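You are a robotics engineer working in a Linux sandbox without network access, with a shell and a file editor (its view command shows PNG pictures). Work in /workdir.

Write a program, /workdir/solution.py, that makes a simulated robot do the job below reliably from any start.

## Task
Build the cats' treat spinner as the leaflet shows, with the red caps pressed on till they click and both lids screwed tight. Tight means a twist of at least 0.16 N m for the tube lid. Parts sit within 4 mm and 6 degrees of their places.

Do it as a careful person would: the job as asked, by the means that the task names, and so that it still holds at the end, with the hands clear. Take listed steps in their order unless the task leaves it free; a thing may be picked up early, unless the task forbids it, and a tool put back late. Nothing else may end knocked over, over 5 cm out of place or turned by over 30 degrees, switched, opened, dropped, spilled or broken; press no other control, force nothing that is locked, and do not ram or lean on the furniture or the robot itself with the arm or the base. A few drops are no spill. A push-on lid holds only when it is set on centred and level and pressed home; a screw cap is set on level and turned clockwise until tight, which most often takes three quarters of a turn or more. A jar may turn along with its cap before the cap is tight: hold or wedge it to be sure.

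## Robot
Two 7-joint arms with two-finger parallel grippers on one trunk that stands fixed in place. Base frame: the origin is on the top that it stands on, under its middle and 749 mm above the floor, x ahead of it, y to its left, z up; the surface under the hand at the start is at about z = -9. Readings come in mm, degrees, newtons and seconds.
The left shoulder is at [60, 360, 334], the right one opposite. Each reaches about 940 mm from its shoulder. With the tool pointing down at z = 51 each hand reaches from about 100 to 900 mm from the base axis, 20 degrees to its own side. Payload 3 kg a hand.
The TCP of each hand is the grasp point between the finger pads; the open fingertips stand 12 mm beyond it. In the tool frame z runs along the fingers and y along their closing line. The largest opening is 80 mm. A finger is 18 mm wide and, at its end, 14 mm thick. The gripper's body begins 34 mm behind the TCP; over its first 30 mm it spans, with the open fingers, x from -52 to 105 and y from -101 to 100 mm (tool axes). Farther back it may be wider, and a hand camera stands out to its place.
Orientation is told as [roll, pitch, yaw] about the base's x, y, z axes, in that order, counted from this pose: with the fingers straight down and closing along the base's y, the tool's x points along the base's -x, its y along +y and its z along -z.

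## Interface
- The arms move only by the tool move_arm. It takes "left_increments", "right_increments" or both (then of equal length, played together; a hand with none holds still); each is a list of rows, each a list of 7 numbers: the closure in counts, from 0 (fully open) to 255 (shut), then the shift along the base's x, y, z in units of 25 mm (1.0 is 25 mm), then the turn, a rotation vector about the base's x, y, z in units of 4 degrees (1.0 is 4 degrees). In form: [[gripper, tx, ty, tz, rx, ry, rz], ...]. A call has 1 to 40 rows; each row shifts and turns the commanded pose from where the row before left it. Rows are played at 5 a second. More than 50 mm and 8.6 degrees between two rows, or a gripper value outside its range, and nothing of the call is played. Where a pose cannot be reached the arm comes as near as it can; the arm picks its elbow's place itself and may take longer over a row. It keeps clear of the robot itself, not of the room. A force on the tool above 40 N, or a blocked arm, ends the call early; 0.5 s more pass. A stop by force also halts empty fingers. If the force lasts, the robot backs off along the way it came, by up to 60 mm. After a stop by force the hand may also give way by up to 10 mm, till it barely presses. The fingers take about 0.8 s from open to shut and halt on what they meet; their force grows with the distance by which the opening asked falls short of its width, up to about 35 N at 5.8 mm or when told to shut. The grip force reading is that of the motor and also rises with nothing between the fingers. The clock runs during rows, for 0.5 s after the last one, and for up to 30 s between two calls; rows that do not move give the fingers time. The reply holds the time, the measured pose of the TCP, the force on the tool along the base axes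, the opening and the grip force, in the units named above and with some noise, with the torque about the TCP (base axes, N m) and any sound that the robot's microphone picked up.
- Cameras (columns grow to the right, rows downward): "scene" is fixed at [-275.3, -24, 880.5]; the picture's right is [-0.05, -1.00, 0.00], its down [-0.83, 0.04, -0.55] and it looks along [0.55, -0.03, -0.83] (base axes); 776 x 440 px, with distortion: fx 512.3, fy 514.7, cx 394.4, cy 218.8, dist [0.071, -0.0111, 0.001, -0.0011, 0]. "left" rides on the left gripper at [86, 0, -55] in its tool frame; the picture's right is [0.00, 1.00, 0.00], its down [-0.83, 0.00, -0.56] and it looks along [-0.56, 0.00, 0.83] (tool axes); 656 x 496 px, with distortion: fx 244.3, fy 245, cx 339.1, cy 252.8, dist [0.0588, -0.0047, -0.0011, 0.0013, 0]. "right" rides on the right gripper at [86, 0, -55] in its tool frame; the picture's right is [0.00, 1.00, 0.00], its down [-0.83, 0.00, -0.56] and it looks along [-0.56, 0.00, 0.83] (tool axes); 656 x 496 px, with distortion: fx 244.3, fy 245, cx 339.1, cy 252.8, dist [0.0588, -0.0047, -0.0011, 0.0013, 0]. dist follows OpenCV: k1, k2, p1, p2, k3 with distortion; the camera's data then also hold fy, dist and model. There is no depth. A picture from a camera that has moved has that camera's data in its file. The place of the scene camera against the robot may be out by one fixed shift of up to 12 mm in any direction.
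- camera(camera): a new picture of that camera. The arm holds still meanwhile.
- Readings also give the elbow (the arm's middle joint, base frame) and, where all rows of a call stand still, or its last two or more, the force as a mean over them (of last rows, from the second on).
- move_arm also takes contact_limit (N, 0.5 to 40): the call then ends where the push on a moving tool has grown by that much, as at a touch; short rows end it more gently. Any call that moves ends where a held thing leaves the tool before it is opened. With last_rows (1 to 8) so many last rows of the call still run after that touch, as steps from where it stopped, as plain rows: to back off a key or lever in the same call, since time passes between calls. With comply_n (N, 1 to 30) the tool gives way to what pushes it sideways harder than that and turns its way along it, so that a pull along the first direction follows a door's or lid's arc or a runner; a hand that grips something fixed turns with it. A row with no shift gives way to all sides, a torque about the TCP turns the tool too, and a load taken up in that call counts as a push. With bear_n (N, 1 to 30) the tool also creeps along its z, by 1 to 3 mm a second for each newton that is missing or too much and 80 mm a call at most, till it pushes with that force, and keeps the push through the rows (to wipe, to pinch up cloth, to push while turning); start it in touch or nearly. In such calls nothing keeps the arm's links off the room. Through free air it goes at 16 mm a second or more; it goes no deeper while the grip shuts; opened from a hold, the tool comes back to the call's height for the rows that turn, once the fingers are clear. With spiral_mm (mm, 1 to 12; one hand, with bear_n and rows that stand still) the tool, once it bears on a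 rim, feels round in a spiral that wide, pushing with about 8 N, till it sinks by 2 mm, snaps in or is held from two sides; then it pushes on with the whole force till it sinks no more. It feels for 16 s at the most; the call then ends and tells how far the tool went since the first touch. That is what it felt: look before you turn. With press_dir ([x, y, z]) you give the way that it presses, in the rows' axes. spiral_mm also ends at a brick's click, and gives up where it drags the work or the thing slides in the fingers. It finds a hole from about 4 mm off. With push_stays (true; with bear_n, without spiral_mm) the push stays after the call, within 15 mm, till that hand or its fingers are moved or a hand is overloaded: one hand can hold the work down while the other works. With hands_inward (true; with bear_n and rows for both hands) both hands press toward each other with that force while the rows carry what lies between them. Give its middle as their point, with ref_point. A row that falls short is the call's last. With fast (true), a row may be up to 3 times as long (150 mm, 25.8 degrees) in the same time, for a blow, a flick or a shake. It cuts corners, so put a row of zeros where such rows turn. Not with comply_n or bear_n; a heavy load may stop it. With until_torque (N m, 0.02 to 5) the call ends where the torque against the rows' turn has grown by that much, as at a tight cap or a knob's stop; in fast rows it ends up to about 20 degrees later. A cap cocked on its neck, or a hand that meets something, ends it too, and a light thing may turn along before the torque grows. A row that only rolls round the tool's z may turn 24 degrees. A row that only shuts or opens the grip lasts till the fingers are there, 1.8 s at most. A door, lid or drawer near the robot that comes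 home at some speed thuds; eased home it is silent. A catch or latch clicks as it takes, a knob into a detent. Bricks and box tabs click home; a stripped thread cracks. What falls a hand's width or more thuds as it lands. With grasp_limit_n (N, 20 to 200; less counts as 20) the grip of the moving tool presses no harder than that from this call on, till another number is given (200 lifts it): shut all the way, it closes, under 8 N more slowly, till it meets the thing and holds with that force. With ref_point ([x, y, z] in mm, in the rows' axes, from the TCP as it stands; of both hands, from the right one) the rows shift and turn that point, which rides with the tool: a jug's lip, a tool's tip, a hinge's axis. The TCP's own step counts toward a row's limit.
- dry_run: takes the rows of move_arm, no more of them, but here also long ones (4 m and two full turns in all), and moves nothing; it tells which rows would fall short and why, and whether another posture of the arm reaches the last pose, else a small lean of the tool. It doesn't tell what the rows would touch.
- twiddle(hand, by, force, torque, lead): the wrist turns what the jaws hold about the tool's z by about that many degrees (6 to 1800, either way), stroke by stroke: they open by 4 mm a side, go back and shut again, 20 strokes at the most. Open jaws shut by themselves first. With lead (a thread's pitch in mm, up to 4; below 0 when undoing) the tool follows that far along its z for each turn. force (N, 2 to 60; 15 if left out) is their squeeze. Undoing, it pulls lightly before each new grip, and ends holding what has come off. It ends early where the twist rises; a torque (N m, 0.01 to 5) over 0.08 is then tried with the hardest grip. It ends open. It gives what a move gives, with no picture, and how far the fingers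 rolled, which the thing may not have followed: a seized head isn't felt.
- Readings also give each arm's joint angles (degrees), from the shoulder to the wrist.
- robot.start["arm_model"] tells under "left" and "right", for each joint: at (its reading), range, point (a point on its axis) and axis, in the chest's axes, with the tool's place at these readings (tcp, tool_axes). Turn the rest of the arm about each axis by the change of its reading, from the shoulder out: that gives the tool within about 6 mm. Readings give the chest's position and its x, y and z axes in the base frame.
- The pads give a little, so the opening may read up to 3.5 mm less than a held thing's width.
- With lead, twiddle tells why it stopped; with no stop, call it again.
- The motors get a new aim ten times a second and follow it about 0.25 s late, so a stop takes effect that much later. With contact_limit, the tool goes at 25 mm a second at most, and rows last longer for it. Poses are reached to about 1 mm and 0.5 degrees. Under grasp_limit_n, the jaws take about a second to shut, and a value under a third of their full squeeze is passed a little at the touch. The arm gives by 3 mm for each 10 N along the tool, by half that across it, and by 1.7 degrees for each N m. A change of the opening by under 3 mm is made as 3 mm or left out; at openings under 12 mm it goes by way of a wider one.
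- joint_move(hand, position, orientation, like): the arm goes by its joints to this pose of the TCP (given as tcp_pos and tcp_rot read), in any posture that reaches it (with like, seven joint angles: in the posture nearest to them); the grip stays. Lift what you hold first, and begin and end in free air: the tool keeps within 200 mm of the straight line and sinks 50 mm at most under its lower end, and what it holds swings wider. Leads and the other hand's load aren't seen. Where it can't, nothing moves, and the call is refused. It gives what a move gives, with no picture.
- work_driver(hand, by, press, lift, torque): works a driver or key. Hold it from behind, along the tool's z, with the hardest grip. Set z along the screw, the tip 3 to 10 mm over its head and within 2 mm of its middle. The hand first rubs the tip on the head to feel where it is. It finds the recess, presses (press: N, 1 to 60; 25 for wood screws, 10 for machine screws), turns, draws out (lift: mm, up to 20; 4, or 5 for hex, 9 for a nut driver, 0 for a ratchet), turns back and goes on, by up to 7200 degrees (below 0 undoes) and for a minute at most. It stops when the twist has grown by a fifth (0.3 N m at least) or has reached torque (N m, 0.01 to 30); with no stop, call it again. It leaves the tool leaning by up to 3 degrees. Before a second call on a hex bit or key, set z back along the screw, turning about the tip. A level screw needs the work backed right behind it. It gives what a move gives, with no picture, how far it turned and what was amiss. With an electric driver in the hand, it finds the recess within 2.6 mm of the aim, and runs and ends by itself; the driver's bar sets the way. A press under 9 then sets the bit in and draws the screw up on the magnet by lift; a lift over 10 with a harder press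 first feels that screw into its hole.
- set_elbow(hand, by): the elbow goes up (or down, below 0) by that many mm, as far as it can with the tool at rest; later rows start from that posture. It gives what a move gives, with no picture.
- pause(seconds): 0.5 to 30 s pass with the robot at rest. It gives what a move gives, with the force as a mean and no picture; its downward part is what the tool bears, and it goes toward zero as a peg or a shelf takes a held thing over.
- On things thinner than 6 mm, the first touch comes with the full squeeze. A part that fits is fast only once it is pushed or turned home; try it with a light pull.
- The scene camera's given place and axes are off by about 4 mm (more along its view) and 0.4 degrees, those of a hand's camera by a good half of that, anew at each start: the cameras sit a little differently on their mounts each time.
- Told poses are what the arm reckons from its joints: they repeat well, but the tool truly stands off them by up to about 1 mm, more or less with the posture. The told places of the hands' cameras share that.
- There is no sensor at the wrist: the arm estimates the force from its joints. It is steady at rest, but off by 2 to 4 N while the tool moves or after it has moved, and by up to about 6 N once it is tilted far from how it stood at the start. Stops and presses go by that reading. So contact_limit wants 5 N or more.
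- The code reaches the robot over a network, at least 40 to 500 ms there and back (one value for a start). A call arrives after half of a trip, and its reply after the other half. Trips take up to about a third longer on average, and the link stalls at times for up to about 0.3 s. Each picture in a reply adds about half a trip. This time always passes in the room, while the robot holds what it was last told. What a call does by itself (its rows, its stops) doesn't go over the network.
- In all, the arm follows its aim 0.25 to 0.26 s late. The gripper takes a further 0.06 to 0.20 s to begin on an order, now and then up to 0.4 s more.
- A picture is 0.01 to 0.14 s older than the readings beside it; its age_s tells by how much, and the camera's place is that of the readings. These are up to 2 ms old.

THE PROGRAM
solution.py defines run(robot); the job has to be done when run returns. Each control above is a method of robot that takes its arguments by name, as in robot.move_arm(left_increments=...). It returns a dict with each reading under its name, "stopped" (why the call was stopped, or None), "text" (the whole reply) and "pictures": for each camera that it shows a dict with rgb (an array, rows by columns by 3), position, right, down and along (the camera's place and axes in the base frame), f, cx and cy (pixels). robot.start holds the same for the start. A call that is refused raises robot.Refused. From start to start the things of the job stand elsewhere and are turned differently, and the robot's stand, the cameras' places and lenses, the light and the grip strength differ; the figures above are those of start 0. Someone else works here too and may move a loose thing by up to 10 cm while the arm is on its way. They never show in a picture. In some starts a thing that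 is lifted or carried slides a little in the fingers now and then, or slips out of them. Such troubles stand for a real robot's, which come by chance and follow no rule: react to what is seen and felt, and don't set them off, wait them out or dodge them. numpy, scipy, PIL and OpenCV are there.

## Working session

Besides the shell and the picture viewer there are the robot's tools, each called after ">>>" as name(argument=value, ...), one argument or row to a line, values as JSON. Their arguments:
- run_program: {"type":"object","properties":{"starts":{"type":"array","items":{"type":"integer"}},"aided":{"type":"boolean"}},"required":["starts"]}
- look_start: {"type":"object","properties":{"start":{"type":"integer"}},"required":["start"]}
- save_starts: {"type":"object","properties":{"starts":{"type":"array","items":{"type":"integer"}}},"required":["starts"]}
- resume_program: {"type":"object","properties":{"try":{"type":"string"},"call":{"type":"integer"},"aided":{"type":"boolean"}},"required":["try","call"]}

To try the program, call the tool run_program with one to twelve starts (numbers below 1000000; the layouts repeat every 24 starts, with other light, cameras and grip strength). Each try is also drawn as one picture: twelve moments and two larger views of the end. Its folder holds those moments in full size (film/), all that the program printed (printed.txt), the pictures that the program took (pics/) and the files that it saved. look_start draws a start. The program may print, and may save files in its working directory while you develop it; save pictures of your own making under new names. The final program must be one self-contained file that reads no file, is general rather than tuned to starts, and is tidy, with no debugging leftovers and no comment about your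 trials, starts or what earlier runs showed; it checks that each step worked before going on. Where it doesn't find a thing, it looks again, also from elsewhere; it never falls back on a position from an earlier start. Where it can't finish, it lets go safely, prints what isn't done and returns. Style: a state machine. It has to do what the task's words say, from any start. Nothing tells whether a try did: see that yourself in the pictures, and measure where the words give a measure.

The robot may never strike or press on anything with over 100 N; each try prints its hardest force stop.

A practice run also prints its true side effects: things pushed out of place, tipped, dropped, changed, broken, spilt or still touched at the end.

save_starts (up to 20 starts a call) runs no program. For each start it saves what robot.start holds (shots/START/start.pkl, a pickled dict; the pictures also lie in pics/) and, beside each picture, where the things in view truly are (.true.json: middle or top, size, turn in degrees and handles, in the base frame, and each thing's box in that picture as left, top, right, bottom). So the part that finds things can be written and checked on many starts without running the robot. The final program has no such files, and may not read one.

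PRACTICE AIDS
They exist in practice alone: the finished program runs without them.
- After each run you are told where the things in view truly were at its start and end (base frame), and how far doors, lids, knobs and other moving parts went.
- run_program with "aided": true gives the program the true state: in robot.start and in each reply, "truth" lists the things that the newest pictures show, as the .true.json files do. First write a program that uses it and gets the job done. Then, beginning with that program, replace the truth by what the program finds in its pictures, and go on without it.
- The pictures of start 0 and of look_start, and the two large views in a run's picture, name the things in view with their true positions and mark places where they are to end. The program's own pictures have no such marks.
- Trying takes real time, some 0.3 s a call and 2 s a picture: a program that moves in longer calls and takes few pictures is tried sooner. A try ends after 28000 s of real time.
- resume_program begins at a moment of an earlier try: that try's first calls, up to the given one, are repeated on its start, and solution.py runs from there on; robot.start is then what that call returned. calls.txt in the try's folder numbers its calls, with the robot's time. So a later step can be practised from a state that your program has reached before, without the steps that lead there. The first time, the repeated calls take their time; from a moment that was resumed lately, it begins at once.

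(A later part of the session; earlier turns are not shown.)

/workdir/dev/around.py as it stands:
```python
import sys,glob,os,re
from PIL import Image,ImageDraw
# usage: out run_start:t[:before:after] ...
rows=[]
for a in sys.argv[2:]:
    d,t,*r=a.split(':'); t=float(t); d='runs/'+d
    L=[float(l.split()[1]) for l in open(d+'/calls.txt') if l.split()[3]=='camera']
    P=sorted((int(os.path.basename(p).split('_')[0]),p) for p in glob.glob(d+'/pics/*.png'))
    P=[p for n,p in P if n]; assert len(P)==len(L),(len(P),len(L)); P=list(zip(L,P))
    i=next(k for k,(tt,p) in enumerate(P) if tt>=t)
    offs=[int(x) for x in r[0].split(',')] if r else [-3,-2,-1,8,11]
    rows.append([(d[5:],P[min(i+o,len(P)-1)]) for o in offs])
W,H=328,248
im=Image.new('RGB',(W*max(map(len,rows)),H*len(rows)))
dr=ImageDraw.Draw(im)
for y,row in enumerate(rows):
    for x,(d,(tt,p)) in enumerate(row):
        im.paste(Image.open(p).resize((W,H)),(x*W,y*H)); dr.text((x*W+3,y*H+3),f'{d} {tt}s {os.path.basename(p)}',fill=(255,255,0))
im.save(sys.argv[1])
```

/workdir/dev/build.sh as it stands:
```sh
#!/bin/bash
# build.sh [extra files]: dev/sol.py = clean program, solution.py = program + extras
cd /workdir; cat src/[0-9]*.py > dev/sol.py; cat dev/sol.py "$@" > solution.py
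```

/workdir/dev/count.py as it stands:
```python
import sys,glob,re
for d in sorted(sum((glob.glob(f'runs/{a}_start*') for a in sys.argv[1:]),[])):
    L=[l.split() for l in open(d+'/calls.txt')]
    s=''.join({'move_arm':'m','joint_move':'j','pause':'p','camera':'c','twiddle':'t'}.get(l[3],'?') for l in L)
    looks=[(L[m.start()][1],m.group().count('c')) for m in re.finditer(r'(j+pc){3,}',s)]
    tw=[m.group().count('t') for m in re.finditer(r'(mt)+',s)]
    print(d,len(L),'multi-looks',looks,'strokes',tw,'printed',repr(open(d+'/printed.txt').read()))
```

>>> run_program(
  starts=[3014,3015,3016,3017,3018,3019,3020,3021,3022,3023],
  aided=false,
)

```text
start 3014: the program ran to its end; ended at 810 s after 400 calls; force stops 0; side effects: none; picture: runs/044_start3014/film.png
truly, at the start (base frame, mm): spinner board middle [310.0, -183.0, 15.0], turned 118.0 degrees; slotted upright middle [75.0, 121.0, 7.0], turned 21.0 degrees; slotted upright middle [155.0, 72.0, 7.0], turned 40.0 degrees; slotted upright middle [239.0, 40.0, 7.0], turned 42.0 degrees; treat tube middle [404.0, 19.0, 46.0], turned -164.0 degrees; treat tube middle [385.0, -395.0, 46.0], turned 109.0 degrees; end cap middle [183.0, 257.0, 7.0], turned 17.0 degrees; end cap middle [471.0, -90.0, 7.0], turned -154.0 degrees; tube lid middle [499.0, -396.0, 7.0], turned -24.0 degrees; tube lid middle [491.0, -530.0, 7.0], turned 11.0 degrees; leaflet middle [742.0, -280.0, 131.0], turned -49.0 degrees
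truly, at the end (base frame, mm): spinner board middle [309.0, -183.0, 15.0], turned 117.0 degrees; slotted upright middle [309.0, -183.0, 73.0], turned 117.0 degrees; slotted upright middle [273.0, -114.0, 73.0], turned -63.0 degrees; slotted upright middle [345.0, -253.0, 73.0], turned 117.0 degrees; treat tube middle [327.0, -219.0, 104.0], turned 117.0 degrees; treat tube middle [291.0, -148.0, 104.0], turned 118.0 degrees; end cap middle [273.0, -114.0, 140.0], turned -63.0 degrees; end cap middle [345.0, -253.0, 140.0], turned 118.0 degrees; end cap middle [309.0, -183.0, 140.0], turned -63.0 degrees; tube lid middle [327.0, -219.0, 148.0], turned -63.0 degrees; tube lid middle [291.0, -148.0, 148.0], turned -2.0 degrees

start 3015: the program ran to its end; ended at 884 s after 411 calls; force stops 0; side effects: none; picture: runs/044_start3015/film.png
truly, at the start (base frame, mm): spinner board middle [273.0, -179.0, 14.0], turned 178.0 degrees; slotted upright middle [243.0, 188.0, 6.0], turned 1.0 degrees; slotted upright middle [267.0, 67.0, 6.0], turned 13.0 degrees; slotted upright middle [339.0, -11.0, 6.0], turned -6.0 degrees; treat tube middle [482.0, -113.0, 45.0], turned -167.0 degrees; treat tube middle [179.0, -492.0, 45.0], turned 42.0 degrees; end cap middle [494.0, 250.0, 6.0], turned -33.0 degrees; end cap middle [429.0, 90.0, 6.0], turned -63.0 degrees; tube lid middle [374.0, -664.0, 6.0], turned -78.0 degrees; tube lid middle [529.0, -250.0, 6.0], turned 86.0 degrees; leaflet middle [632.0, -527.0, 130.0], turned -90.0 degrees
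truly, at the end (base frame, mm): spinner board middle [273.0, -179.0, 14.0], turned 178.0 degrees; slotted upright middle [273.0, -179.0, 72.0], turned 178.0 degrees; slotted upright middle [195.0, -177.0, 72.0], turned 178.0 degrees; slotted upright middle [351.0, -182.0, 72.0], turned 178.0 degrees; treat tube middle [312.0, -181.0, 103.0], turned -2.0 degrees; treat tube middle [234.0, -178.0, 103.0], turned 178.0 degrees; end cap middle [351.0, -182.0, 139.0], turned -2.0 degrees; end cap middle [195.0, -177.0, 139.0], turned -2.0 degrees; end cap middle [273.0, -179.0, 139.0], turned 178.0 degrees; tube lid middle [234.0, -178.0, 147.0], turned 148.0 degrees; tube lid middle [312.0, -181.0, 147.0], turned 148.0 degrees

start 3016: the program ran to its end; ended at 1094 s after 564 calls; force stops 0; side effects: none; picture: runs/044_start3016/film.png
truly, at the start (base frame, mm): spinner board middle [614.0, 130.0, 7.0], turned -88.0 degrees; slotted upright middle [257.0, 420.0, -1.0], turned -16.0 degrees; slotted upright middle [475.0, 306.0, -1.0], turned 0.0 degrees; slotted upright middle [437.0, 106.0, -1.0], turned -4.0 degrees; treat tube middle [391.0, -177.0, 38.0], turned -38.0 degrees; treat tube middle [221.0, -159.0, 38.0], turned 29.0 degrees; end cap middle [430.0, 475.0, -1.0], turned 26.0 degrees; end cap middle [210.0, 108.0, -1.0], turned 29.0 degrees; end cap middle [156.0, 156.0, -1.0], turned -166.0 degrees; tube lid middle [448.0, -75.0, -1.0], turned 115.0 degrees; tube lid middle [405.0, -407.0, -1.0], turned 24.0 degrees; leaflet middle [661.0, -288.0, 123.0], turned -92.0 degrees
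truly, at the end (base frame, mm): spinner board middle [614.0, 130.0, 7.0], turned -88.0 degrees; slotted upright middle [617.0, 52.0, 65.0], turned -88.0 degrees; slotted upright middle [614.0, 130.0, 65.0], turned -88.0 degrees; slotted upright middle [612.0, 208.0, 65.0], turned -88.0 degrees; treat tube middle [616.0, 91.0, 96.0], turned 92.0 degrees; treat tube middle [613.0, 170.0, 96.0], turned 92.0 degrees; end cap middle [614.0, 130.0, 132.0], turned 92.0 degrees; end cap middle [617.0, 52.0, 132.0], turned -88.0 degrees; end cap middle [612.0, 208.0, 132.0], turned -88.0 degrees; tube lid middle [613.0, 170.0, 140.0], turned -149.0 degrees; tube lid middle [616.0, 91.0, 140.0], turned -28.0 degrees

start 3017: the program ran to its end; ended at 879 s after 434 calls; force stops 0; side effects: none; picture: runs/044_start3017/film.png
truly, at the start (base frame, mm): spinner board middle [410.0, -163.0, 10.0], turned 98.0 degrees; slotted upright middle [174.0, 188.0, 1.0], turned 10.0 degrees; slotted upright middle [260.0, 119.0, 1.0], turned 27.0 degrees; slotted upright middle [350.0, 15.0, 1.0], turned 24.0 degrees; treat tube middle [308.0, -423.0, 41.0], turned 109.0 degrees; treat tube middle [405.0, -479.0, 41.0], turned 14.0 degrees; end cap middle [455.0, 63.0, 2.0], turned 108.0 degrees; end cap middle [194.0, -108.0, 2.0], turned 29.0 degrees; end cap middle [601.0, 167.0, 2.0], turned 135.0 degrees; tube lid middle [489.0, -386.0, 1.0], turned -143.0 degrees; tube lid middle [501.0, -623.0, 1.0], turned 152.0 degrees; leaflet middle [701.0, -342.0, 126.0], turned -88.0 degrees
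truly, at the end (base frame, mm): spinner board middle [410.0, -163.0, 10.0], turned 98.0 degrees; slotted upright middle [420.0, -240.0, 68.0], turned 98.0 degrees; slotted upright middle [410.0, -163.0, 68.0], turned 98.0 degrees; slotted upright middle [399.0, -86.0, 68.0], turned -82.0 degrees; treat tube middle [415.0, -202.0, 99.0], turned -82.0 degrees; treat tube middle [404.0, -124.0, 99.0], turned 98.0 degrees; end cap middle [399.0, -86.0, 135.0], turned 98.0 degrees; end cap middle [420.0, -240.0, 135.0], turned 98.0 degrees; end cap middle [410.0, -163.0, 135.0], turned 98.0 degrees; tube lid middle [415.0, -202.0, 142.0], turned 7.0 degrees; tube lid middle [404.0, -124.0, 142.0], turned 39.0 degrees

start 3018: the program ran to its end; ended at 920 s after 564 calls; force stops 0; side effects: none; picture: runs/044_start3018/film.png
truly, at the start (base frame, mm): spinner board middle [256.0, -225.0, 7.0], turned -35.0 degrees; slotted upright middle [361.0, 206.0, -2.0], turned 18.0 degrees; slotted upright middle [276.0, 108.0, -2.0], turned 12.0 degrees; slotted upright middle [243.0, -45.0, -2.0], turned 7.0 degrees; treat tube middle [554.0, -217.0, 38.0], turned -75.0 degrees; treat tube middle [507.0, -455.0, 38.0], turned -17.0 degrees; end cap middle [235.0, 279.0, -1.0], turned 146.0 degrees; end cap middle [457.0, -85.0, -1.0], turned -108.0 degrees; end cap middle [419.0, 8.0, -1.0], turned -175.0 degrees; tube lid middle [448.0, -170.0, -2.0], turned -112.0 degrees; tube lid middle [580.0, -342.0, -2.0], turned -90.0 degrees; leaflet middle [777.0, -443.0, 123.0], turned -83.0 degrees
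truly, at the end (base frame, mm): spinner board middle [256.0, -225.0, 7.0], turned -35.0 degrees; slotted upright middle [256.0, -225.0, 65.0], turned 145.0 degrees; slotted upright middle [250.0, 36.0, -2.0], turned 16.0 degrees; slotted upright middle [192.0, -181.0, 65.0], turned 145.0 degrees; treat tube middle [554.0, -217.0, 38.0], turned -75.0 degrees; treat tube middle [507.0, -455.0, 38.0], turned -17.0 degrees; end cap middle [235.0, 279.0, -1.0], turned 146.0 degrees; end cap middle [457.0, -85.0, -1.0], turned -108.0 degrees; end cap middle [459.0, 81.0, -1.0], turned 180.0 degrees; tube lid middle [448.0, -170.0, -2.0], turned -112.0 degrees; tube lid middle [580.0, -342.0, -2.0], turned -90.0 degrees
Not done: 1 of the 3 uprights set in the board.
Not done: 2 of the 2 tubes hung in the slots.
Not done: 3 of the 3 caps clicked on.
Not done: 2 of the 2 lids screwed tight.
The last setback: there is no way to move the next upright.

start 3019: the program ran to its end; ended at 914 s after 409 calls; force stops 0; side effects: none; picture: runs/044_start3019/film.png
truly, at the start (base frame, mm): spinner board middle [350.0, -190.0, 14.0], turned 26.0 degrees; slotted upright middle [118.0, 126.0, 5.0], turned 20.0 degrees; slotted upright middle [147.0, 3.0, 5.0], turned 44.0 degrees; slotted upright middle [261.0, -1.0, 5.0], turned 68.0 degrees; treat tube middle [458.0, -358.0, 45.0], turned 109.0 degrees; treat tube middle [708.0, -395.0, 45.0], turned 56.0 degrees; end cap middle [463.0, -24.0, 6.0], turned 43.0 degrees; tube lid middle [516.0, -262.0, 5.0], turned -72.0 degrees; tube lid middle [619.0, -334.0, 5.0], turned 54.0 degrees; leaflet middle [760.0, -111.0, 130.0], turned -48.0 degrees
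truly, at the end (base frame, mm): spinner board middle [350.0, -190.0, 14.0], turned 26.0 degrees; slotted upright middle [420.0, -155.0, 72.0], turned -154.0 degrees; slotted upright middle [280.0, -224.0, 72.0], turned -154.0 degrees; slotted upright middle [350.0, -190.0, 72.0], turned -154.0 degrees; treat tube middle [315.0, -207.0, 103.0], turned -153.0 degrees; treat tube middle [385.0, -172.0, 103.0], turned 26.0 degrees; end cap middle [420.0, -155.0, 139.0], turned 26.0 degrees; end cap middle [280.0, -224.0, 139.0], turned 26.0 degrees; end cap middle [350.0, -190.0, 139.0], turned 26.0 degrees; tube lid middle [315.0, -207.0, 147.0], turned -33.0 degrees; tube lid middle [386.0, -172.0, 147.0], turned -154.0 degrees

start 3020: the program ran to its end; ended at 799 s after 373 calls; force stops 0; side effects: none; picture: runs/044_start3020/film.png
truly, at the start (base frame, mm): spinner board middle [315.0, -172.0, 12.0], turned -14.0 degrees; slotted upright middle [282.0, 219.0, 4.0], turned 10.0 degrees; slotted upright middle [393.0, 123.0, 4.0], turned -3.0 degrees; slotted upright middle [411.0, 22.0, 4.0], turned 18.0 degrees; treat tube middle [526.0, -62.0, 43.0], turned -29.0 degrees; treat tube middle [319.0, -468.0, 43.0], turned 138.0 degrees; end cap middle [689.0, 131.0, 4.0], turned -170.0 degrees; end cap middle [510.0, 253.0, 4.0], turned 167.0 degrees; end cap middle [276.0, 102.0, 4.0], turned 94.0 degrees; tube lid middle [449.0, -458.0, 4.0], turned 139.0 degrees; tube lid middle [444.0, -364.0, 4.0], turned 92.0 degrees; leaflet middle [687.0, -345.0, 128.0], turned -70.0 degrees
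truly, at the end (base frame, mm): spinner board middle [315.0, -172.0, 12.0], turned -14.0 degrees; slotted upright middle [316.0, -172.0, 70.0], turned 166.0 degrees; slotted upright middle [240.0, -153.0, 70.0], turned 166.0 degrees; slotted upright middle [391.0, -191.0, 70.0], turned 166.0 degrees; treat tube middle [353.0, -181.0, 101.0], turned -14.0 degrees; treat tube middle [278.0, -162.0, 101.0], turned 166.0 degrees; end cap middle [316.0, -172.0, 137.0], turned 166.0 degrees; end cap middle [391.0, -191.0, 137.0], turned 166.0 degrees; end cap middle [240.0, -153.0, 137.0], turned 166.0 degrees; tube lid middle [353.0, -182.0, 145.0], turned 75.0 degrees; tube lid middle [278.0, -162.0, 145.0], turned -74.0 degrees

start 3021: the program ran to its end; ended at 757 s after 375 calls; force stops 0; side effects: none; picture: runs/044_start3021/film.png
truly, at the start (base frame, mm): spinner board middle [257.0, -142.0, 16.0], turned 0.0 degrees; slotted upright middle [307.0, 174.0, 8.0], turned 10.0 degrees; slotted upright middle [353.0, 106.0, 8.0], turned 4.0 degrees; slotted upright middle [467.0, -26.0, 8.0], turned 8.0 degrees; treat tube middle [511.0, -396.0, 47.0], turned 14.0 degrees; treat tube middle [400.0, -289.0, 47.0], turned 61.0 degrees; end cap middle [612.0, -132.0, 8.0], turned -179.0 degrees; end cap middle [466.0, 103.0, 8.0], turned 21.0 degrees; end cap middle [637.0, 95.0, 8.0], turned 145.0 degrees; tube lid middle [545.0, -197.0, 8.0], turned -52.0 degrees; tube lid middle [572.0, -572.0, 8.0], turned -116.0 degrees
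truly, at the end (base frame, mm): spinner board middle [257.0, -142.0, 16.0], turned 0.0 degrees; slotted upright middle [257.0, -142.0, 74.0], turned -180.0 degrees; slotted upright middle [335.0, -142.0, 74.0], turned -180.0 degrees; slotted upright middle [179.0, -142.0, 74.0], turned -180.0 degrees; treat tube middle [218.0, -141.0, 105.0], turned 0.0 degrees; treat tube middle [296.0, -142.0, 105.0], turned 0.0 degrees; end cap middle [179.0, -142.0, 141.0], turned -180.0 degrees; end cap middle [257.0, -142.0, 141.0], turned -180.0 degrees; end cap middle [335.0, -142.0, 141.0], turned 0.0 degrees; tube lid middle [296.0, -142.0, 149.0], turned 90.0 degrees; tube lid middle [218.0, -143.0, 149.0], turned 30.0 degrees

start 3022: the program ran to its end; ended at 816 s after 365 calls; force stops 0; side effects: none; picture: runs/044_start3022/film.png
truly, at the start (base frame, mm): spinner board middle [277.0, -172.0, 12.0], turned -17.0 degrees; slotted upright middle [344.0, 269.0, 3.0], turned -1.0 degrees; slotted upright middle [392.0, 176.0, 3.0], turned 11.0 degrees; slotted upright middle [326.0, 32.0, 3.0], turned -29.0 degrees; treat tube middle [394.0, -466.0, 43.0], turned -36.0 degrees; treat tube middle [556.0, -432.0, 43.0], turned 119.0 degrees; end cap middle [560.0, 213.0, 4.0], turned 49.0 degrees; end cap middle [630.0, 210.0, 4.0], turned -158.0 degrees; end cap middle [449.0, 59.0, 4.0], turned 172.0 degrees; tube lid middle [476.0, -117.0, 3.0], turned -99.0 degrees; tube lid middle [506.0, -279.0, 3.0], turned 114.0 degrees; leaflet middle [705.0, -348.0, 128.0], turned -89.0 degrees
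truly, at the end (base frame, mm): spinner board middle [277.0, -173.0, 12.0], turned -19.0 degrees; slotted upright middle [277.0, -173.0, 70.0], turned 161.0 degrees; slotted upright middle [351.0, -198.0, 70.0], turned 161.0 degrees; slotted upright middle [203.0, -148.0, 70.0], turned 161.0 degrees; treat tube middle [314.0, -185.0, 101.0], turned -19.0 degrees; treat tube middle [240.0, -160.0, 101.0], turned -19.0 degrees; end cap middle [277.0, -173.0, 137.0], turned -19.0 degrees; end cap middle [351.0, -198.0, 137.0], turned 161.0 degrees; end cap middle [203.0, -148.0, 137.0], turned -19.0 degrees; tube lid middle [314.0, -185.0, 144.0], turned -109.0 degrees; tube lid middle [240.0, -160.0, 144.0], turned -48.0 degrees

start 3023: the program ran to its end; ended at 769 s after 360 calls; force stops 0; side effects: none; picture: runs/044_start3023/film.png
truly, at the start (base frame, mm): spinner board middle [446.0, -186.0, 7.0], turned 116.0 degrees; slotted upright middle [309.0, 182.0, -1.0], turned 4.0 degrees; slotted upright middle [367.0, 123.0, -1.0], turned 6.0 degrees; slotted upright middle [413.0, 22.0, -1.0], turned 48.0 degrees; treat tube middle [480.0, -414.0, 38.0], turned -163.0 degrees; treat tube middle [476.0, -549.0, 38.0], turned -112.0 degrees; end cap middle [257.0, 283.0, -1.0], turned -42.0 degrees; end cap middle [498.0, 170.0, -1.0], turned 130.0 degrees; end cap middle [600.0, -119.0, -1.0], turned -4.0 degrees; tube lid middle [217.0, -170.0, -1.0], turned 49.0 degrees; tube lid middle [363.0, -465.0, -1.0], turned -71.0 degrees; leaflet middle [770.0, -409.0, 123.0], turned -78.0 degrees
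truly, at the end (base frame, mm): spinner board middle [447.0, -189.0, 7.0], turned 117.0 degrees; slotted upright middle [482.0, -258.0, 65.0], turned 117.0 degrees; slotted upright middle [447.0, -189.0, 65.0], turned 117.0 degrees; slotted upright middle [412.0, -120.0, 65.0], turned 117.0 degrees; treat tube middle [430.0, -154.0, 96.0], turned -63.0 degrees; treat tube middle [465.0, -224.0, 96.0], turned -63.0 degrees; end cap middle [482.0, -258.0, 132.0], turned -63.0 degrees; end cap middle [412.0, -120.0, 132.0], turned 117.0 degrees; end cap middle [447.0, -189.0, 132.0], turned 117.0 degrees; tube lid middle [427.0, -155.0, 140.0], turned -33.0 degrees; tube lid middle [465.0, -224.0, 140.0], turned -122.0 degrees
```

View /workdir/runs/044_start3018/film.png

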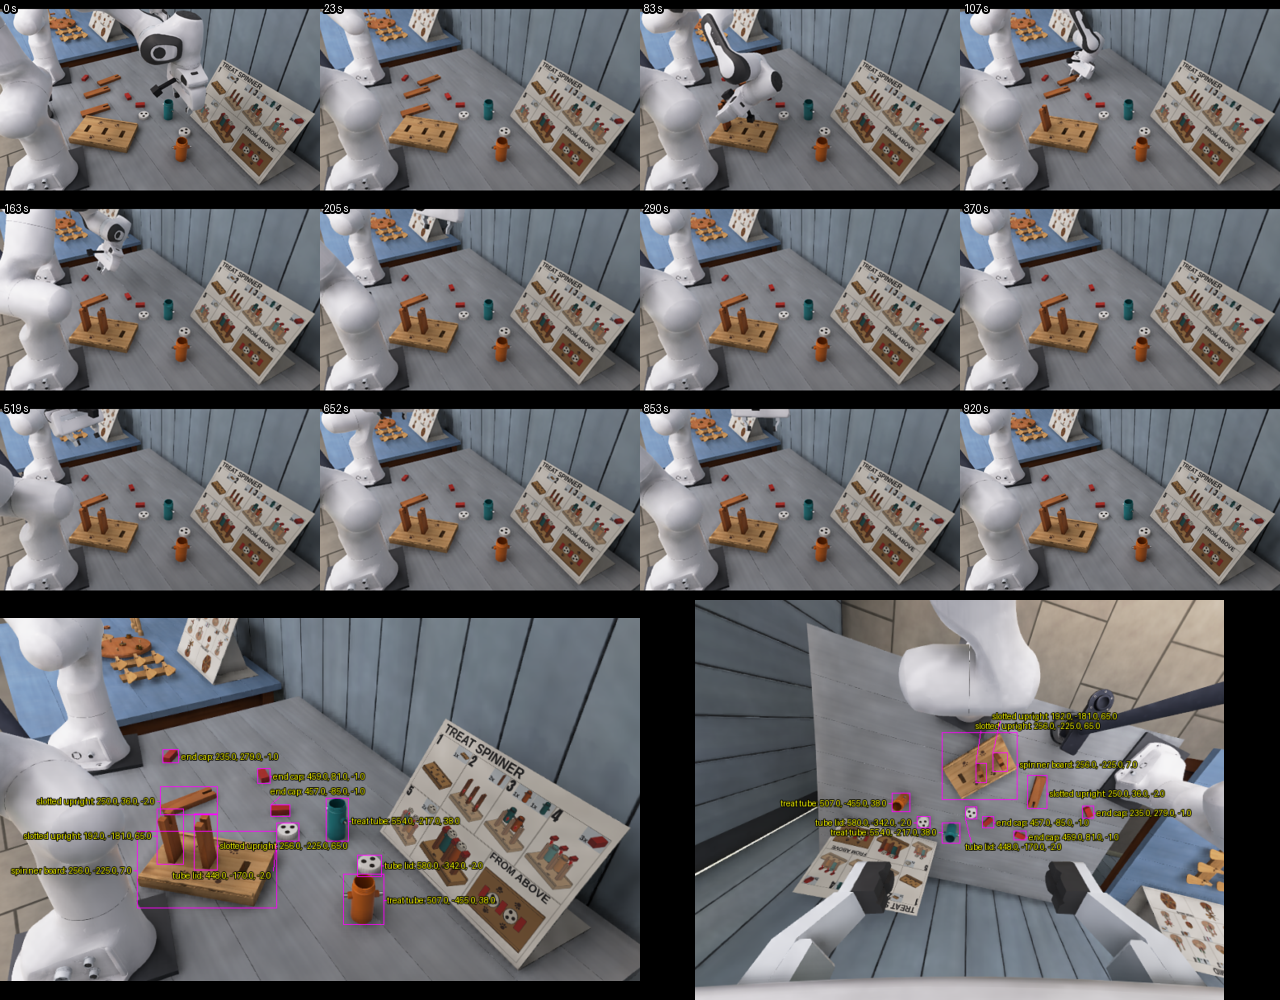

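```bash
cd /workdir; python3 dev/count.py 044; ls dev; cat dev/dbg.py; cat dev/common.py; cat dev/L dev/S
```

```text
runs/044_start3014 400 multi-looks [('5.9', 7)] strokes [12, 12] printed ''
runs/044_start3015 411 multi-looks [('6.5', 7)] strokes [12, 12] printed ''
runs/044_start3016 556 multi-looks [('5.7', 7), ('186.6', 4), ('204.9', 9), ('298.1', 4), ('318.1', 9), ('398.6', 4), ('420.6', 9)] strokes [12, 12] printed ''
runs/044_start3017 434 multi-looks [('5.5', 7), ('225.2', 4), ('241.5', 9)] strokes [12, 12] printed ''
runs/044_start3018 564 multi-looks [('6.4', 7), ('198.0', 4), ('215.8', 3), ('235.7', 7), ('274.9', 7), ('314.2', 7), ('352.6', 7), ('390.6', 7), ('429.3', 7), ('469.5', 7), ('506.9', 7), ('544.9', 7), ('581.4', 7), ('617.7', 7), ('653.7', 7), ('692.9', 7), ('730.5', 7), ('767.9', 7), ('804.8', 7), ('844.2', 7), ('881.1', 7)] strokes [] printed 'Not done: 1 of the 3 uprights set in the board.\nNot done: 2 of the 2 tubes hung in the slots.\nNot done: 3 of the 3 caps clicked on.\nNot done: 2 of the 2 lids screwed tight.\nThe last setback: there is no way to move the next upright.\n'
runs/044_start3019 409 multi-looks [('6.0', 7), ('81.4', 13)] strokes [12, 12] printed ''
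runs/044_start3020 373 multi-looks [('5.2', 7)] strokes [12, 12] printed ''
runs/044_start3021 375 multi-looks [('6.1', 7)] strokes [12, 12] printed ''
runs/044_start3022 365 multi-looks [('6.1', 7)] strokes [12, 12] printed ''
runs/044_start3023 359 multi-looks [('5.3', 7)] strokes [12, 12] printed ''
C
L
P
R
S
a.png
around.py
ba.pkl
ba2.pkl
bench0.pkl
bench1.pkl
bench10.pkl
bench11.pkl
bench12.pkl
bench13.pkl
bench14.pkl
bench15.pkl
bench16.pkl
bench17.pkl
bench18.pkl
bench19.pkl
bench2.pkl
bench20.pkl
bench21.pkl
bench22.pkl
bench23.pkl
bench3.pkl
bench4.pkl
bench5.pkl
bench6.pkl
bench7.pkl
bench8.pkl
bench9.pkl
build.sh
cal.pkl
cam.py
collect.py
collect2.py
common.py
count.py
dbg.py
drop.py
e.py
ed.py
final_candidate.py
foot.pkl
lay.png
lay.py
m.py
m0.png
m1.png
mont.py
o1
o1.txt
o2
o2.txt
p1.txt
p2.txt
res.py
sol.py
src_bak7
t.py
t10.py
t11.py
t12.py
t13.py
t14.py
t15.py
t16.py
t17.py
t18.py
t19.py
t2.py
t20.py
t21.py
t22.py
t23.py
t24.py
t25.py
t3.py
t30.py
t31.py
t32.py
t33.py
t34.py
t35.py
t4.py
t40.py
t41.py
t42.py
t43.py
t44.py
t45.py
t46.py
t5.py
t50.py
t51.py
t52.py
t53.py
t54.py
t55.py
t56.py
t57.py
t58.py
t59.py
t6.py
t60.py
t61.py
t62.py
t63.py
t7.py
t8.py
t9.py
x1.py
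x2.py
x3.py
x4.py
x5.py
x6.py
xlib.py


import pickle,time
def log(*a): print(*a,file=open('log.txt','a'))
KIND={'spinner board':'board','slotted upright':'upright','treat tube':'tube','end cap':'cap','tube lid':'lid'}
class Dbg(Job):
    def __init__(s,robot):
        np.set_printoptions(precision=1,suppress=True,linewidth=190)
        Job.__init__(s,robot); s.n=0; s.truth=[]; H=s.hands; call=H.call; cam=robot.camera; s.quiet=True
        def c(control,**k):
            s.n+=1
            try: r=call(control,**k)
            except Setback as e: np.abs(k.get('like',999)-H.posture(k.get('hand','left'))).max()//10 in range(1,50) or log('    #%d REFUSED'%s.n,k.get('hand'),*[np.rint(v).astype(int) for v in(k.get('position',0),k.get('like',0),H.posture(s.side))],str(e)[23:70]); s.n-=1; raise
            R=H.reading; STATES['call',s.n]=(control,k,{a:b for a,b in R.items() if a not in('pictures','text')})
            ex=[l[:130] for l in R['text'].splitlines() if not l.startswith(('left_','right_','chest','time','truth','head')) and 'allow' not in l]
            if ex or 'contact_limit' in k or 'bear_n' in k: log('    #%d'%s.n,control,place_of(H.tool(s.side)),'F',np.array(R[s.side+'_wrist_force']),'o',H.opening(s.side),'h %.1f'%s.height_over_goal() if s.held is not None and s.move.goal is not None and s.bench.board.pose is not None else '',ex)
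            return r
        def camera(**k):
            s.n+=1; r=cam(**k); s.truth=r.get('truth',[]); c=k['camera'].replace('scene','left'); STATES['look',s.n]=(c,H.tool(c),H.opening(c),s.truth,s.held); return r
        H.call=c; robot.camera=camera
        tl=s.bench.track_loose
        def track_loose(v,p):
            was={q:q.pose for q in s.bench.loose()}; tl(v,p)
            log('    #%d loose'%s.n,p.kind,'LOST' if p.pose is None else (place_of(p.pose)-place_of(was[p]),round(float(turn_of(p.pose@inv(was[p]))[2]),1)),s.err(p.kind,p.pose),[(q.kind,None if q.pose is None else place_of(q.pose)) for q in was if q is not p and q.pose is not was[q]])
        s.bench.track_loose=track_loose
        ff=s.bench.find_fallen; rv=s.bench.review
        def find_fallen(a,b,p,spot):
            FREE.clear(); ff(a,b,p,spot); log('    #%d NOTE fallen'%s.n,p.kind,'spot',np.rint(spot),len(b),'views',p.pose is not None and (place_of(p.pose),round(angle_between(p.pose[:3,2],Z)),np.rint(place_of(inv(s.bench.board.pose)@p.pose))),s.err(p.kind,p.pose),['%.2f/%d'%f[1:] for f in sorted(FREE,key=lambda f:(.4-f[1])*f[2])[:1]])
        def review(v):
            m=s.bench.missing(); rv(v); m=[t.kind for t in s.bench.missing() if t not in m]
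            if m: log('    NOTE review forgot',m)
        s.bench.find_fallen,s.bench.review=find_fallen,review
    def finish(s):
        r=Job.finish(s); s.hands.robot.camera(camera='scene'); b=[t for t in s.truth if KIND.get(t['name'])=='board']
        log('FINAL fitted',len(s.bench.fitted()),'setbacks',len(s.setbacks),'moves',s.moves)
        if b:
            P=shift(b[0]['centre']-16.5*Z)@turn(b[0]['yaw']*Z); o=[]
            for t in s.truth:
                k=KIND.get(t['name'])
                if k in SEATS:
                    p=apply(inv(P),np.array([t['centre']],float))[0]+(k=='lid')*4.8*Z; o.append('%s %.1f/%d/%d'%(k[0],min(norm(p-place_of(q)) for q in SEATS[k]),t['tilt'],0 if k=='lid' else (t['yaw']-b[0]['yaw']+45)%90-45))
            log('FINAL truth',*o)
        return r
    def err(s,kind,pose):
        c=[t for t in s.truth if KIND.get(t['name'])==kind]
        if pose is None or not c: return ''
        p=place_of(pose)+(16.5*Z if kind=='board' else 0); t=min(c,key=lambda t:norm(t['centre']-p)); return 'err%s tilt%s'%(p-t['centre'],t['tilt'])
    def measure(s):
        h,b=s.held,s.bench.board.pose
        try: return Job.measure(s)
        finally:
            if s.held is not None and s.bench.board.pose is not None:
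                D=s.held@inv(h); log('    #%d held'%s.n,place_of(D),turn_of(D),'ag',['%.2f/%d'%f[1:] for f in FITS[-2:]],s.err(s.move.part.kind,s.tool()@s.held),'board',place_of(s.bench.board.pose)-place_of(b),s.err('board',s.bench.board.pose))
    def step(s,state):
        t=time.time(); n=len(s.setbacks)
        s.dump(state)
        new=Job.step(s,state); m=s.move; x=''
        if (state,new) in((State.CHOOSE,State.APPROACH),(State.REPLAN,State.CARRY)): x='%s %s seat %s cost %.1f slant %d open %d at %s'%(m.part.kind,m.pick.side,m.seat,m.cost,round(angle_between(m.pick.tool[:3,2],-Z)),m.pick.opening,m.part.pose is not None and place_of(m.part.pose))+('' if m.seat is not None else ' to %s'%place_of(m.goal))
        if state is State.CHECK: f=max(FITS[-8 if m.part.kind=='lid' else -1:],key=lambda f:f.agreement); D=inv(s.goal())@f.pose; x='%.2f/%d %s %s %s'%(f.agreement,f.count,place_of(D),turn_of(D),s.err(m.part.kind,s.goal()))
        if state is State.SURVEY: x='%.1f %s %s'%(s.bench.table,s.bench.wall,['%.2f'%f.agreement for f in FITS[:2]])
        if x or len(s.setbacks)>n or state not in(State.APPROACH,State.GRASP,State.CARRY,State.ALIGN,State.INSERT,State.LOCATE,State.RECOVER,State.SEARCH): log('#%d'%s.n,'%.0fs'%s.hands.reading['time'],state.name,'(%.0f)'%(time.time()-t),x,*['SETBACK '+a for a in s.setbacks[n:]])
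        return new
    def dump(s,state):
        B=s.bench; m=s.move
        STATES[s.n]=dict(state=state.name,things=[dict(t.__dict__) for t in B.things],table=B.table,wall=B.wall,cor=dict(s.eyes.corrections),side=s.side,held=s.held,closure=dict(s.hands.closure),move=None if m is None else tuple(m._replace(part=B.things.index(m.part),pick=tuple(m.pick),take=m.take and tuple(m.take))),moves=s.moves,lost_at=s.lost_at,failures=list(s.failures),q={k:s.hands.posture(k) for k in SIDES})
        pickle.dump(STATES,open('states.pkl','wb'))
STATES={};FITS=[];_seek=seek_edges
def seek_edges(*a,**k): f=_seek(*a,**k); FITS.append(f); return f
_fih=fit_in_hand
def fit_in_hand(*a): f=_fih(*a); FITS.append(f); return f
FREE=[];_free=fit_freely
def fit_freely(*a): f=_free(*a); FREE.append(f); return f
RESUME=None
def run(robot):
    j=Dbg(robot)
    if RESUME is None: j.run(); j.dump(State.DONE); return
    import base64; j.n,S=pickle.loads(base64.b64decode(RESUME)); B=j.bench
    for t,d in zip(B.things,S['things']): t.__dict__.update(d)
    B.table,B.wall,j.eyes.corrections,j.side,j.held,j.hands.closure=[S[k] for k in('table','wall','cor','side','held','closure')]
    if S['move']: m=Move(*S['move']); j.move=m._replace(part=B.things[m.part],pick=Pick(*m.pick),take=m.take and Pick(*m.take))
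    j.moves,j.lost_at=S.get('moves',1),S.get('lost_at')
    state=State[S['state']]
    while state is not State.DONE and j.n<STOP: state=j.step(state)
    j.dump(state)
from sol import *
import pickle,glob,time,json,sys
from lay import truth
from cam import tile
np.set_printoptions(precision=2,suppress=True,linewidth=170)
def load(i):
    d=pickle.load(open(sorted(glob.glob(f'/workdir/runs/0*_start{i}/data.pkl'))[0],'rb'))
    s=pickle.load(open(f'/workdir/shots/{i}/start.pkl','rb'))
    return s,d,truth(i)
def tableof(T): return np.mean([t['centre'][2]-(16 if 'upr' in t['name'] else t['size'][2])/2 for t in T]+[t['foot_top_z'][0] for t in T])
def mk(p,tool,op,table,C=np.eye(4)):
    v=View(p);v.pose=v.pose@C
    if tool is not None:
        v=v.without(placed(tool,hand_in_view(op)))
    v.balance(grid((100,-560),(560,300),8,table).reshape(-1,3)); return v
def draw(v,items,k=3,pad=25):
    P=[v.project(v.edges_seen(o,p,ot)[0]) for o,p,ot in items]; A=np.vstack(P)
    x0,y0=np.maximum(A.min(0)-pad,0).astype(int);x1,y1=(A.max(0)+pad).astype(int)
    im=np.clip(v.rgb[y0:y1,x0:x1,::-1],0,255).astype(np.uint8); k=min(k,600/max(im.shape))
    im=cv2.resize(im,None,fx=k,fy=k,interpolation=cv2.INTER_CUBIC)
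    for Q,c in zip(P,[(0,255,0),(255,255,0),(255,0,255)]*5):
        for q in Q: cv2.circle(im,tuple((((q-[x0,y0]+.5)*k-.5)*16).astype(int).tolist()),12,c,-1,cv2.LINE_AA,4)
    return im
KIND={'spinner board':'board','slotted upright':'upright','treat tube':'tube','end cap':'cap','tube lid':'lid'}
def tpose(t,tz):
    k=KIND.get(t['name'],'leaflet'); h={'board':0,'upright':8,'tube':47.5,'cap':8.5,'lid':8,'leaflet':0}[k]
    P=shift([*t['centre'][:2],tz+h])@turn(t['yaw']*Z)
    return k,(P@turn(90*Y) if k=='upright' else P)
def picf(f):
    j=json.load(open(f[:-4]+'.json')); j['rgb']=cv2.imread(f)[...,::-1]; return j
def rect(v,F,w,h,k,grid=0):
    a,b=np.meshgrid(np.arange(-w*k,w*k+1)/k,np.arange(-h*k,h*k+1)/k)
    P=apply(F,np.stack([a.ravel(),b.ravel(),0*a.ravel()],1)).reshape(a.shape+(3,))
    im=cv2.remap(v.rgb,v.project(P).astype(np.float32),None,cv2.INTER_CUBIC).clip(0,255).astype(np.uint8)[...,::-1].copy()
    if grid: im[((a%grid==0)&(np.round(b*k)%3==0))|((b%grid==0)&(np.round(a*k)%3==0))]=(0,255,0); im[(a==0)|(b==0)]=(255,255,0)
    return im
def survey(i,tags=('survey',)):
    cal=pickle.load(open('/workdir/dev/cal.pkl','rb'));s,d,T=load(i);tz=tableof(T);vs=[]
    for tag,sd,p,t,o in d:
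        if tag in tags and sd!='scene': v=mk(p,t,o,tz,cal[i,sd]); vs.append(v)
    return vs,[tpose(t,tz) for t in T],tz
def state(run,n):
    S=pickle.load(open(f'/workdir/runs/{run}/states.pkl','rb')); S=S[max(k for k in S if isinstance(k,int) and k<=n)]
    B=Bench()
    for t,d in zip(B.things,S['things']): t.__dict__.update(d)
    B.table,B.wall=S['table'],S['wall']; return B,S
def picof(run,n):
    r='/workdir/runs/'+run
    calls=[int(l.split()[0]) for l in open(r+'/calls.txt') if l.split()[-1]=='camera']
    pics=[p for p in sorted(glob.glob(r+'/pics/*.png'),key=lambda p:int(p.split('/')[-1].split('_')[0])) if '/000_' not in p]
    return dict(zip(calls[::-1],pics[::-1]))[n]
def arms(i):
    s=pickle.load(open(f'/workdir/shots/{i%24}/start.pkl','rb')); return {k:Arm(k,s) for k in SIDES}
def fallen(i,run='027'):
    for d in pickle.load(open(f'/workdir/runs/{run}_start{i}/fallen.pkl','rb')):
        B=Bench(); B.table,B.wall=d['table'],d['wall']
        for t,x in zip(B.things,d['things']): t.__dict__.update(x)
        E=Eyes(None,B); E.corrections=d['cor']
        yield B,B.parts[d['idx']],d['truth'],[E.view(s,*sh) for s,sh,_ in d['shots']],[E.view(s,*sh) for s,sh,_ in d['close']]
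def crop(v,c,mm=60,size=200):
    p=v.project(np.array(c,float)); r=mm*245/norm(place_of(v.pose)-c)
    return cv2.resize(cv2.getRectSubPix(v.rgb.astype(np.float32),(int(2*r),int(2*r)),tuple(p)).clip(0,255).astype(np.uint8)[...,::-1],(size,size),interpolation=cv2.INTER_CUBIC)
def look(run,n):
    """bench, view, tool, held, state at camera call n"""
    B,S=state(run,n-1); c,tool,op,truth,held=pickle.load(open(f'/workdir/runs/{run}/states.pkl','rb'))['look',n]
    E=Eyes(None,B); E.corrections=S['cor'] or state(run,60)[1]['cor']; return B,E.view(c,picf(picof(run,n)),tool,op),tool,held,S
def whole(v,k=1): return cv2.resize(v.rgb.clip(0,255).astype(np.uint8)[...,::-1],None,fx=k,fy=k,interpolation=cv2.INTER_AREA)
def show(m):
    if m.cost==np.inf: return 'NONE'
    return '%s %s %.1f slant %d %s'%(m.part.kind,m.pick.side,m.cost,angle_between(m.pick.tool[:3,2],-Z),'seat %d'%m.seat if m.seat is not None else 'pass %d'%m.take.width if m.take else ('lay' if m.pick.width else 'drag')+' %s tilt %d'%(np.rint(place_of(m.goal)),angle_between(m.goal[:3,2],Z)))
def chain(B,A,p,most=4):
    o=[]
    for _ in range(most):
        t=time.time(); P=Planner(B,A); m=P.move_of([p]); o.append(show(m)+' (%.0fs)'%(time.time()-t))
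        if m.cost==np.inf or m.seat is not None: break
        if m.take:
            p.pose=None; m=Planner(B,A).move_from_hand(p,m.take._replace(cost=0),True); o.append(show(m))
            if m.cost==np.inf or m.seat is not None: break
        g=m.goal; up=(g@inv(LIES[p.kind]))[:3,2]; up=-up if p.kind=='upright' and up[2]<0 else up; a=angle_between(up,Z)
        if 1<a<80 and m.pick.width: c=np.cross(up,Z); g=nudge(shift(place_of(g)),[0,0,0,*(c/norm(c)*a)])@g; g=shift((B.table-heights_of(p.kind,g).min())*Z)@g
        p.pose=g
    return ' | '.join(o)
#!/bin/bash
# L run_start : compact log
sed -e 's/"\(left\|right\) joints allow[^"]*",\? \?//g' /workdir/runs/$1/log.txt | sed -e 's/array(//g; s/  */ /g; s/\[ /[/g; s/move_arm/mv/; s/ \[\]$//; s/stopped in row [0-9]* ([a-z]* hand): //; s/the force on the tool changed.*/touch/; s/the [a-z]* tool went since the first touch/went/; s/it sank and bears.*/sank/'
#!/bin/bash
# S run : setbacks and notable lines of all starts of a run
for d in /workdir/runs/$1_start*; do r=$(basename $d); echo "== $r: $(grep -c REFUSED $d/log.txt) refusals $(grep 'FINAL fitted' $d/log.txt) worst $(grep 'FINAL truth' $d/log.txt | tr ' ' '\n' | grep / | sort -n | tail -1)"; /workdir/dev/L $r | grep -E "SETBACK|LOST|pop|NOTE|crack" | sed 's/; the commanded.*//' | cut -c1-${2:-150}; done
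```

```bash
cd /workdir && cat > dev/x7.py <<'E'

MOST_SETBACKS=2
MOST_MOVES=6
E
dev/build.sh dev/dbg.py dev/x7.py
```

```text
(no output)
```

>>> run_program(
  starts=[3018],
  aided=true,
)

```text
start 3018: the program ran to its end; ended at 354 s after 187 calls; force stops 0; side effects: none; picture: runs/045_start3018/film.png
truly, at the start (base frame, mm): spinner board middle [256.0, -225.0, 7.0], turned -35.0 degrees; slotted upright middle [361.0, 206.0, -2.0], turned 18.0 degrees; slotted upright middle [276.0, 108.0, -2.0], turned 12.0 degrees; slotted upright middle [243.0, -45.0, -2.0], turned 7.0 degrees; treat tube middle [554.0, -217.0, 38.0], turned -75.0 degrees; treat tube middle [507.0, -455.0, 38.0], turned -17.0 degrees; end cap middle [235.0, 279.0, -1.0], turned 146.0 degrees; end cap middle [457.0, -85.0, -1.0], turned -108.0 degrees; end cap middle [419.0, 8.0, -1.0], turned -175.0 degrees; tube lid middle [448.0, -170.0, -2.0], turned -112.0 degrees; tube lid middle [580.0, -342.0, -2.0], turned -90.0 degrees; leaflet middle [777.0, -443.0, 123.0], turned -83.0 degrees
truly, at the end (base frame, mm): spinner board middle [256.0, -225.0, 7.0], turned -35.0 degrees; slotted upright middle [256.0, -226.0, 65.0], turned 145.0 degrees; slotted upright middle [320.0, -270.0, 65.0], turned 145.0 degrees; slotted upright middle [192.0, -181.0, 65.0], turned 145.0 degrees; treat tube middle [287.0, -247.0, 96.0], turned -35.0 degrees; treat tube middle [223.0, -203.0, 96.0], turned 145.0 degrees; end cap middle [235.0, 279.0, -1.0], turned 146.0 degrees; end cap middle [457.0, -85.0, -1.0], turned -108.0 degrees; end cap middle [419.0, 8.0, -1.0], turned -175.0 degrees; tube lid middle [448.0, -170.0, -2.0], turned -112.0 degrees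; tube lid middle [580.0, -342.0, -2.0], turned -90.0 degrees
Not done: 3 of the 3 caps clicked on.
Not done: 2 of the 2 lids screwed tight.
```

```bash
cd /workdir && dev/L 045_start3018 | cut -c1-170 | head -42; awk '$2>=90&&$2<=200{printf "%s:%s:%s ",$1,$2,substr($4,1,3)}' runs/044_start3018/calls.txt; python3 dev/around.py /tmp/a.png 044_start3018:40:0,1,2,3,4 044_start3018:40:5,6,7,8,9 044_start3018:40:10,11,12,13,14  044_start3018:40:15,16,17,19,20
```

```text
#25 32s SURVEY (35) -9.9 (10, np.int64(820)) ['0.88', '0.87']
#25 32s CHOOSE (2) upright left seat 2 cost 2.1 slant 55 open 56 at [241.4 -43.9 -2. ]
 #29 loose upright ([0.3, -1.3, -0.1]), -0.1) err[-1.3 -0.1 -0.1] tilt90
 #32 loose upright ([0.3, 0.1, 0.1]), 0.1) err[-1. -0.1 -0.1] tilt90
 #33 mv [283.9 -39.7 5.8] F [-3. -3.6 3.4] o 56.0
 #39 held [0.6 -0.3 -0.1] [0.3 -0.6 -0.6] ag ['0.85/117', '0.00/0'] err[-1.2 -0.3 0.3] tilt1 board [0. 0. 0.] err[0.1 0.2 -0.4] tilt0
 #41 mv [198. -184.1 135.3] F [-2.1 -2.1 -1.7] o 39.9 h 27.6
 #43 held [-0.3 -0.2 -0.4] [-0. 0.3 -0.1] ag ['0.81/116', '0.84/91'] err[-0.8 -0.1 0.7] tilt0 board [-0.9 -1.3 0.6] err[-0.8 -1.1 0.2] tilt0
 #44 mv [197.6 -185.1 134.8] F [-1.9 -3.5 -1.9] o 39.9 h 27.0
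 #46 held [0.2 0.1 0.2] [-0.2 -0.4 0. ] ag ['0.88/117', '0.86/91'] err[-1. -0.3 0.8] tilt0 board [-0.3 0.2 -0. ] err[-1.1 -1. 0.1] tilt0
 #48 mv [197.3 -185.2 108.1] F [-2.2 -1.5 1.5] o 39.9 h -0.0
#53 92s CHECK (3) 0.80/110 [0.4 0.4 0. ] [-0. -0.1 0.8] err[-0.8 -0.4 0.1] tilt0
#53 92s CHOOSE (1) upright left seat 1 cost 1.5 slant 45 open 56 at [359.1 207.5 -2. ]
 #57 loose upright ([1.2, -1.4, -0.1]), -0.2) err[-0.8 0. -0.1] tilt90
 #60 loose upright ([0.4, -0.3, -0.1]), 0.1) err[-0.4 -0.3 -0.2] tilt90
 #61 mv [395.3 217.4 5.4] F [-2.4 -1.3 0.8] o 55.9
 #67 held [-0.8 0.2 -0.3] [0.2 0.1 -0.2] ag ['0.86/104', '0.88/129'] err[-1. 0.3 1.5] tilt1 board [-0.2 -0.4 0.3] err[-0.8 -1.2 0.4] tilt0
 #69 mv [262.2 -230.5 128.6] F [-1.4 -2.9 -1.4] o 40.1 h 27.1
 #71 held [0.2 -0. 0.2] [0. -0.1 0. ] ag ['0.84/104', '0.95/137'] err[-1.6 -0. 1. ] tilt0 board [-0.1 0.3 -0.2] err[-1. -1. 0.3] tilt0
 #73 mv [261.6 -230.8 120.7] F [-3.1 -2.7 -2. ] o 40.1 h 19.1 ["touch
 #74 mv [261.6 -230.8 120.7] F [-2.8 -2.6 -2.1] o 40.1 h 19.1 ["touch
 #75 mv [262. -230.7 101.9] F [-0.4 -1.4 -2.1] o 40.1 h 0.3 ['went: [0.2, 0.0, -18.7]', 'sank
#80 138s CHECK (3) 0.86/118 [1.8 -0. 0.7] [0. -0.2 1.8] err[0.1 -1. 0.3] tilt0
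#80 138s CHOOSE (0) upright right seat 0 cost 1.1 slant 55 open 56 at [275.4 109. -2. ]
 #87 loose upright ([0.7, -1.4, -0.2]), 0.2) err[0.1 -0.5 -0.2] tilt90
 #90 loose upright ([-0. , -0.1, -0.6]), -0.1) err[0. -0.6 -0.7] tilt90
 #91 mv [317.4 116. 5.2] F [-3.6 -2.6 3.2] o 55.9
 #97 held [-0.6 -0. -0. ] [0.1 0.4 -0.2] ag ['0.86/116', '0.99/121'] err[-0.4 0.3 0. ] tilt0 board [-0.1 1. -1.2] err[-0.1 -1. -0.9] tilt0
 #99 mv [326.3 -275.2 132.5] F [0.1 -2.7 -1.1] o 39.7 h 26.7
 #101 held [-0.5 -0.1 -0. ] [-0.1 -0.1 -0. ] ag ['0.84/116', '0.91/153'] err[-0.5 -0.1 0.3] tilt1 board [-0.2 -0.2 0.1] err[-0.3 -1.2 -0.8] tilt0
 #103 mv [326.7 -275.1 106.5] F [0.4 -4. 1.4] o 39.7 h 1.0 ["touch
#108 185s CHECK (3) 0.93/110 [-0.5 0. 0.2] [-0.1 -0.6 0.8] err[-0.7 0.2 -1. ] tilt0
#108 185s CHOOSE (2) tube left seat 0 cost 0.7 slant 0 open 60 at [555.8 -215.6 37.5]
 #114 loose tube ([-1.9, -1.5, -0. ]), -0.0) err[-0. -0.1 -0.6] tilt0
 #117 loose tube ([0.5, -0.5, 0.1]), -0.0) err[0.5 -0.6 -0.5] tilt0
 #118 mv [554.4 -217.4 65.8] F [1. -2.1 -0.3] o 60.0
 #124 held [-0.7 0.1 -0.9] [-0.1 0.3 -0.1] ag ['0.73/241', '0.87/477'] err[0.6 -0.6 0.5] tilt0 board [-0.6 0.7 1.4] err[-1.4 0.2 0.4] tilt0
 #126 mv [286.2 -247.5 161.3] F [-1. -3.8 -1.8] o 44.1 h 37.2
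 #128 held [0.2 0.3 0. ] [0. 0.1 0.1] ag ['0.70/222', '0.76/318'] err[-0.3 -0.4 0.9] tilt0 board [0.2 -0.3 0. ] err[-1.2 -0.1 0.4] tilt0
 #130 mv [286.3 -247.4 124.3] F [-1.6 -3.4 0.6] o 44.1 h 0.2
#135 236s CHECK (3) 0.62/199 [-0.4 -0.1 -0.8] [0. -0.6 -3.3] err[-0.6 0. 0.3] tilt0
#135 236s CHOOSE (46) tube right seat None cost 4.3 slant 7 open 60 at [508.3 -455.2 37.5] to [560. 40. 38.3]
47:91.0:mov 48:92.2:pau 49:92.3:cam 50:93.5:mov 51:95.2:mov 52:100.0:joi 53:101.2:pau 54:101.3:cam 55:103.3:mov 56:104.5:pau 57:104.6:cam 58:107.4:mov 59:109.2:mov 60:111.8:mov 61:115.5:joi 62:117.5:joi 63:118.7:pau 64:118.8:cam 65:119.9:mov 66:123.3:mov 67:124.5:pau 68:124.7:cam 69:125.9:mov 70:129.2:mov 71:130.2:mov 72:131.8:mov 73:133.0:pau 74:133.1:cam 75:134.5:mov 76:137.4:joi 77:140.0:joi 78:141.2:mov 79:143.2:joi 80:145.1:joi 81:146.3:pau 82:146.4:cam 83:148.6:mov 84:149.8:pau 85:149.9:cam 86:151.9:mov 87:162.7:mov 88:164.2:joi 89:166.2:joi 90:167.4:pau 91:167.6:cam 92:169.6:mov 93:170.8:pau 94:170.9:cam 95:173.7:mov 96:174.9:mov 97:177.7:mov 98:179.0:joi 99:180.2:pau 100:180.3:cam 101:182.3:mov 102:184.3:mov 103:186.1:mov 104:187.3:mov 105:188.7:mov 106:194.5:mov 107:195.7:mov 108:198.0:joi 109:199.2:pau 110:199.3:cam 
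```

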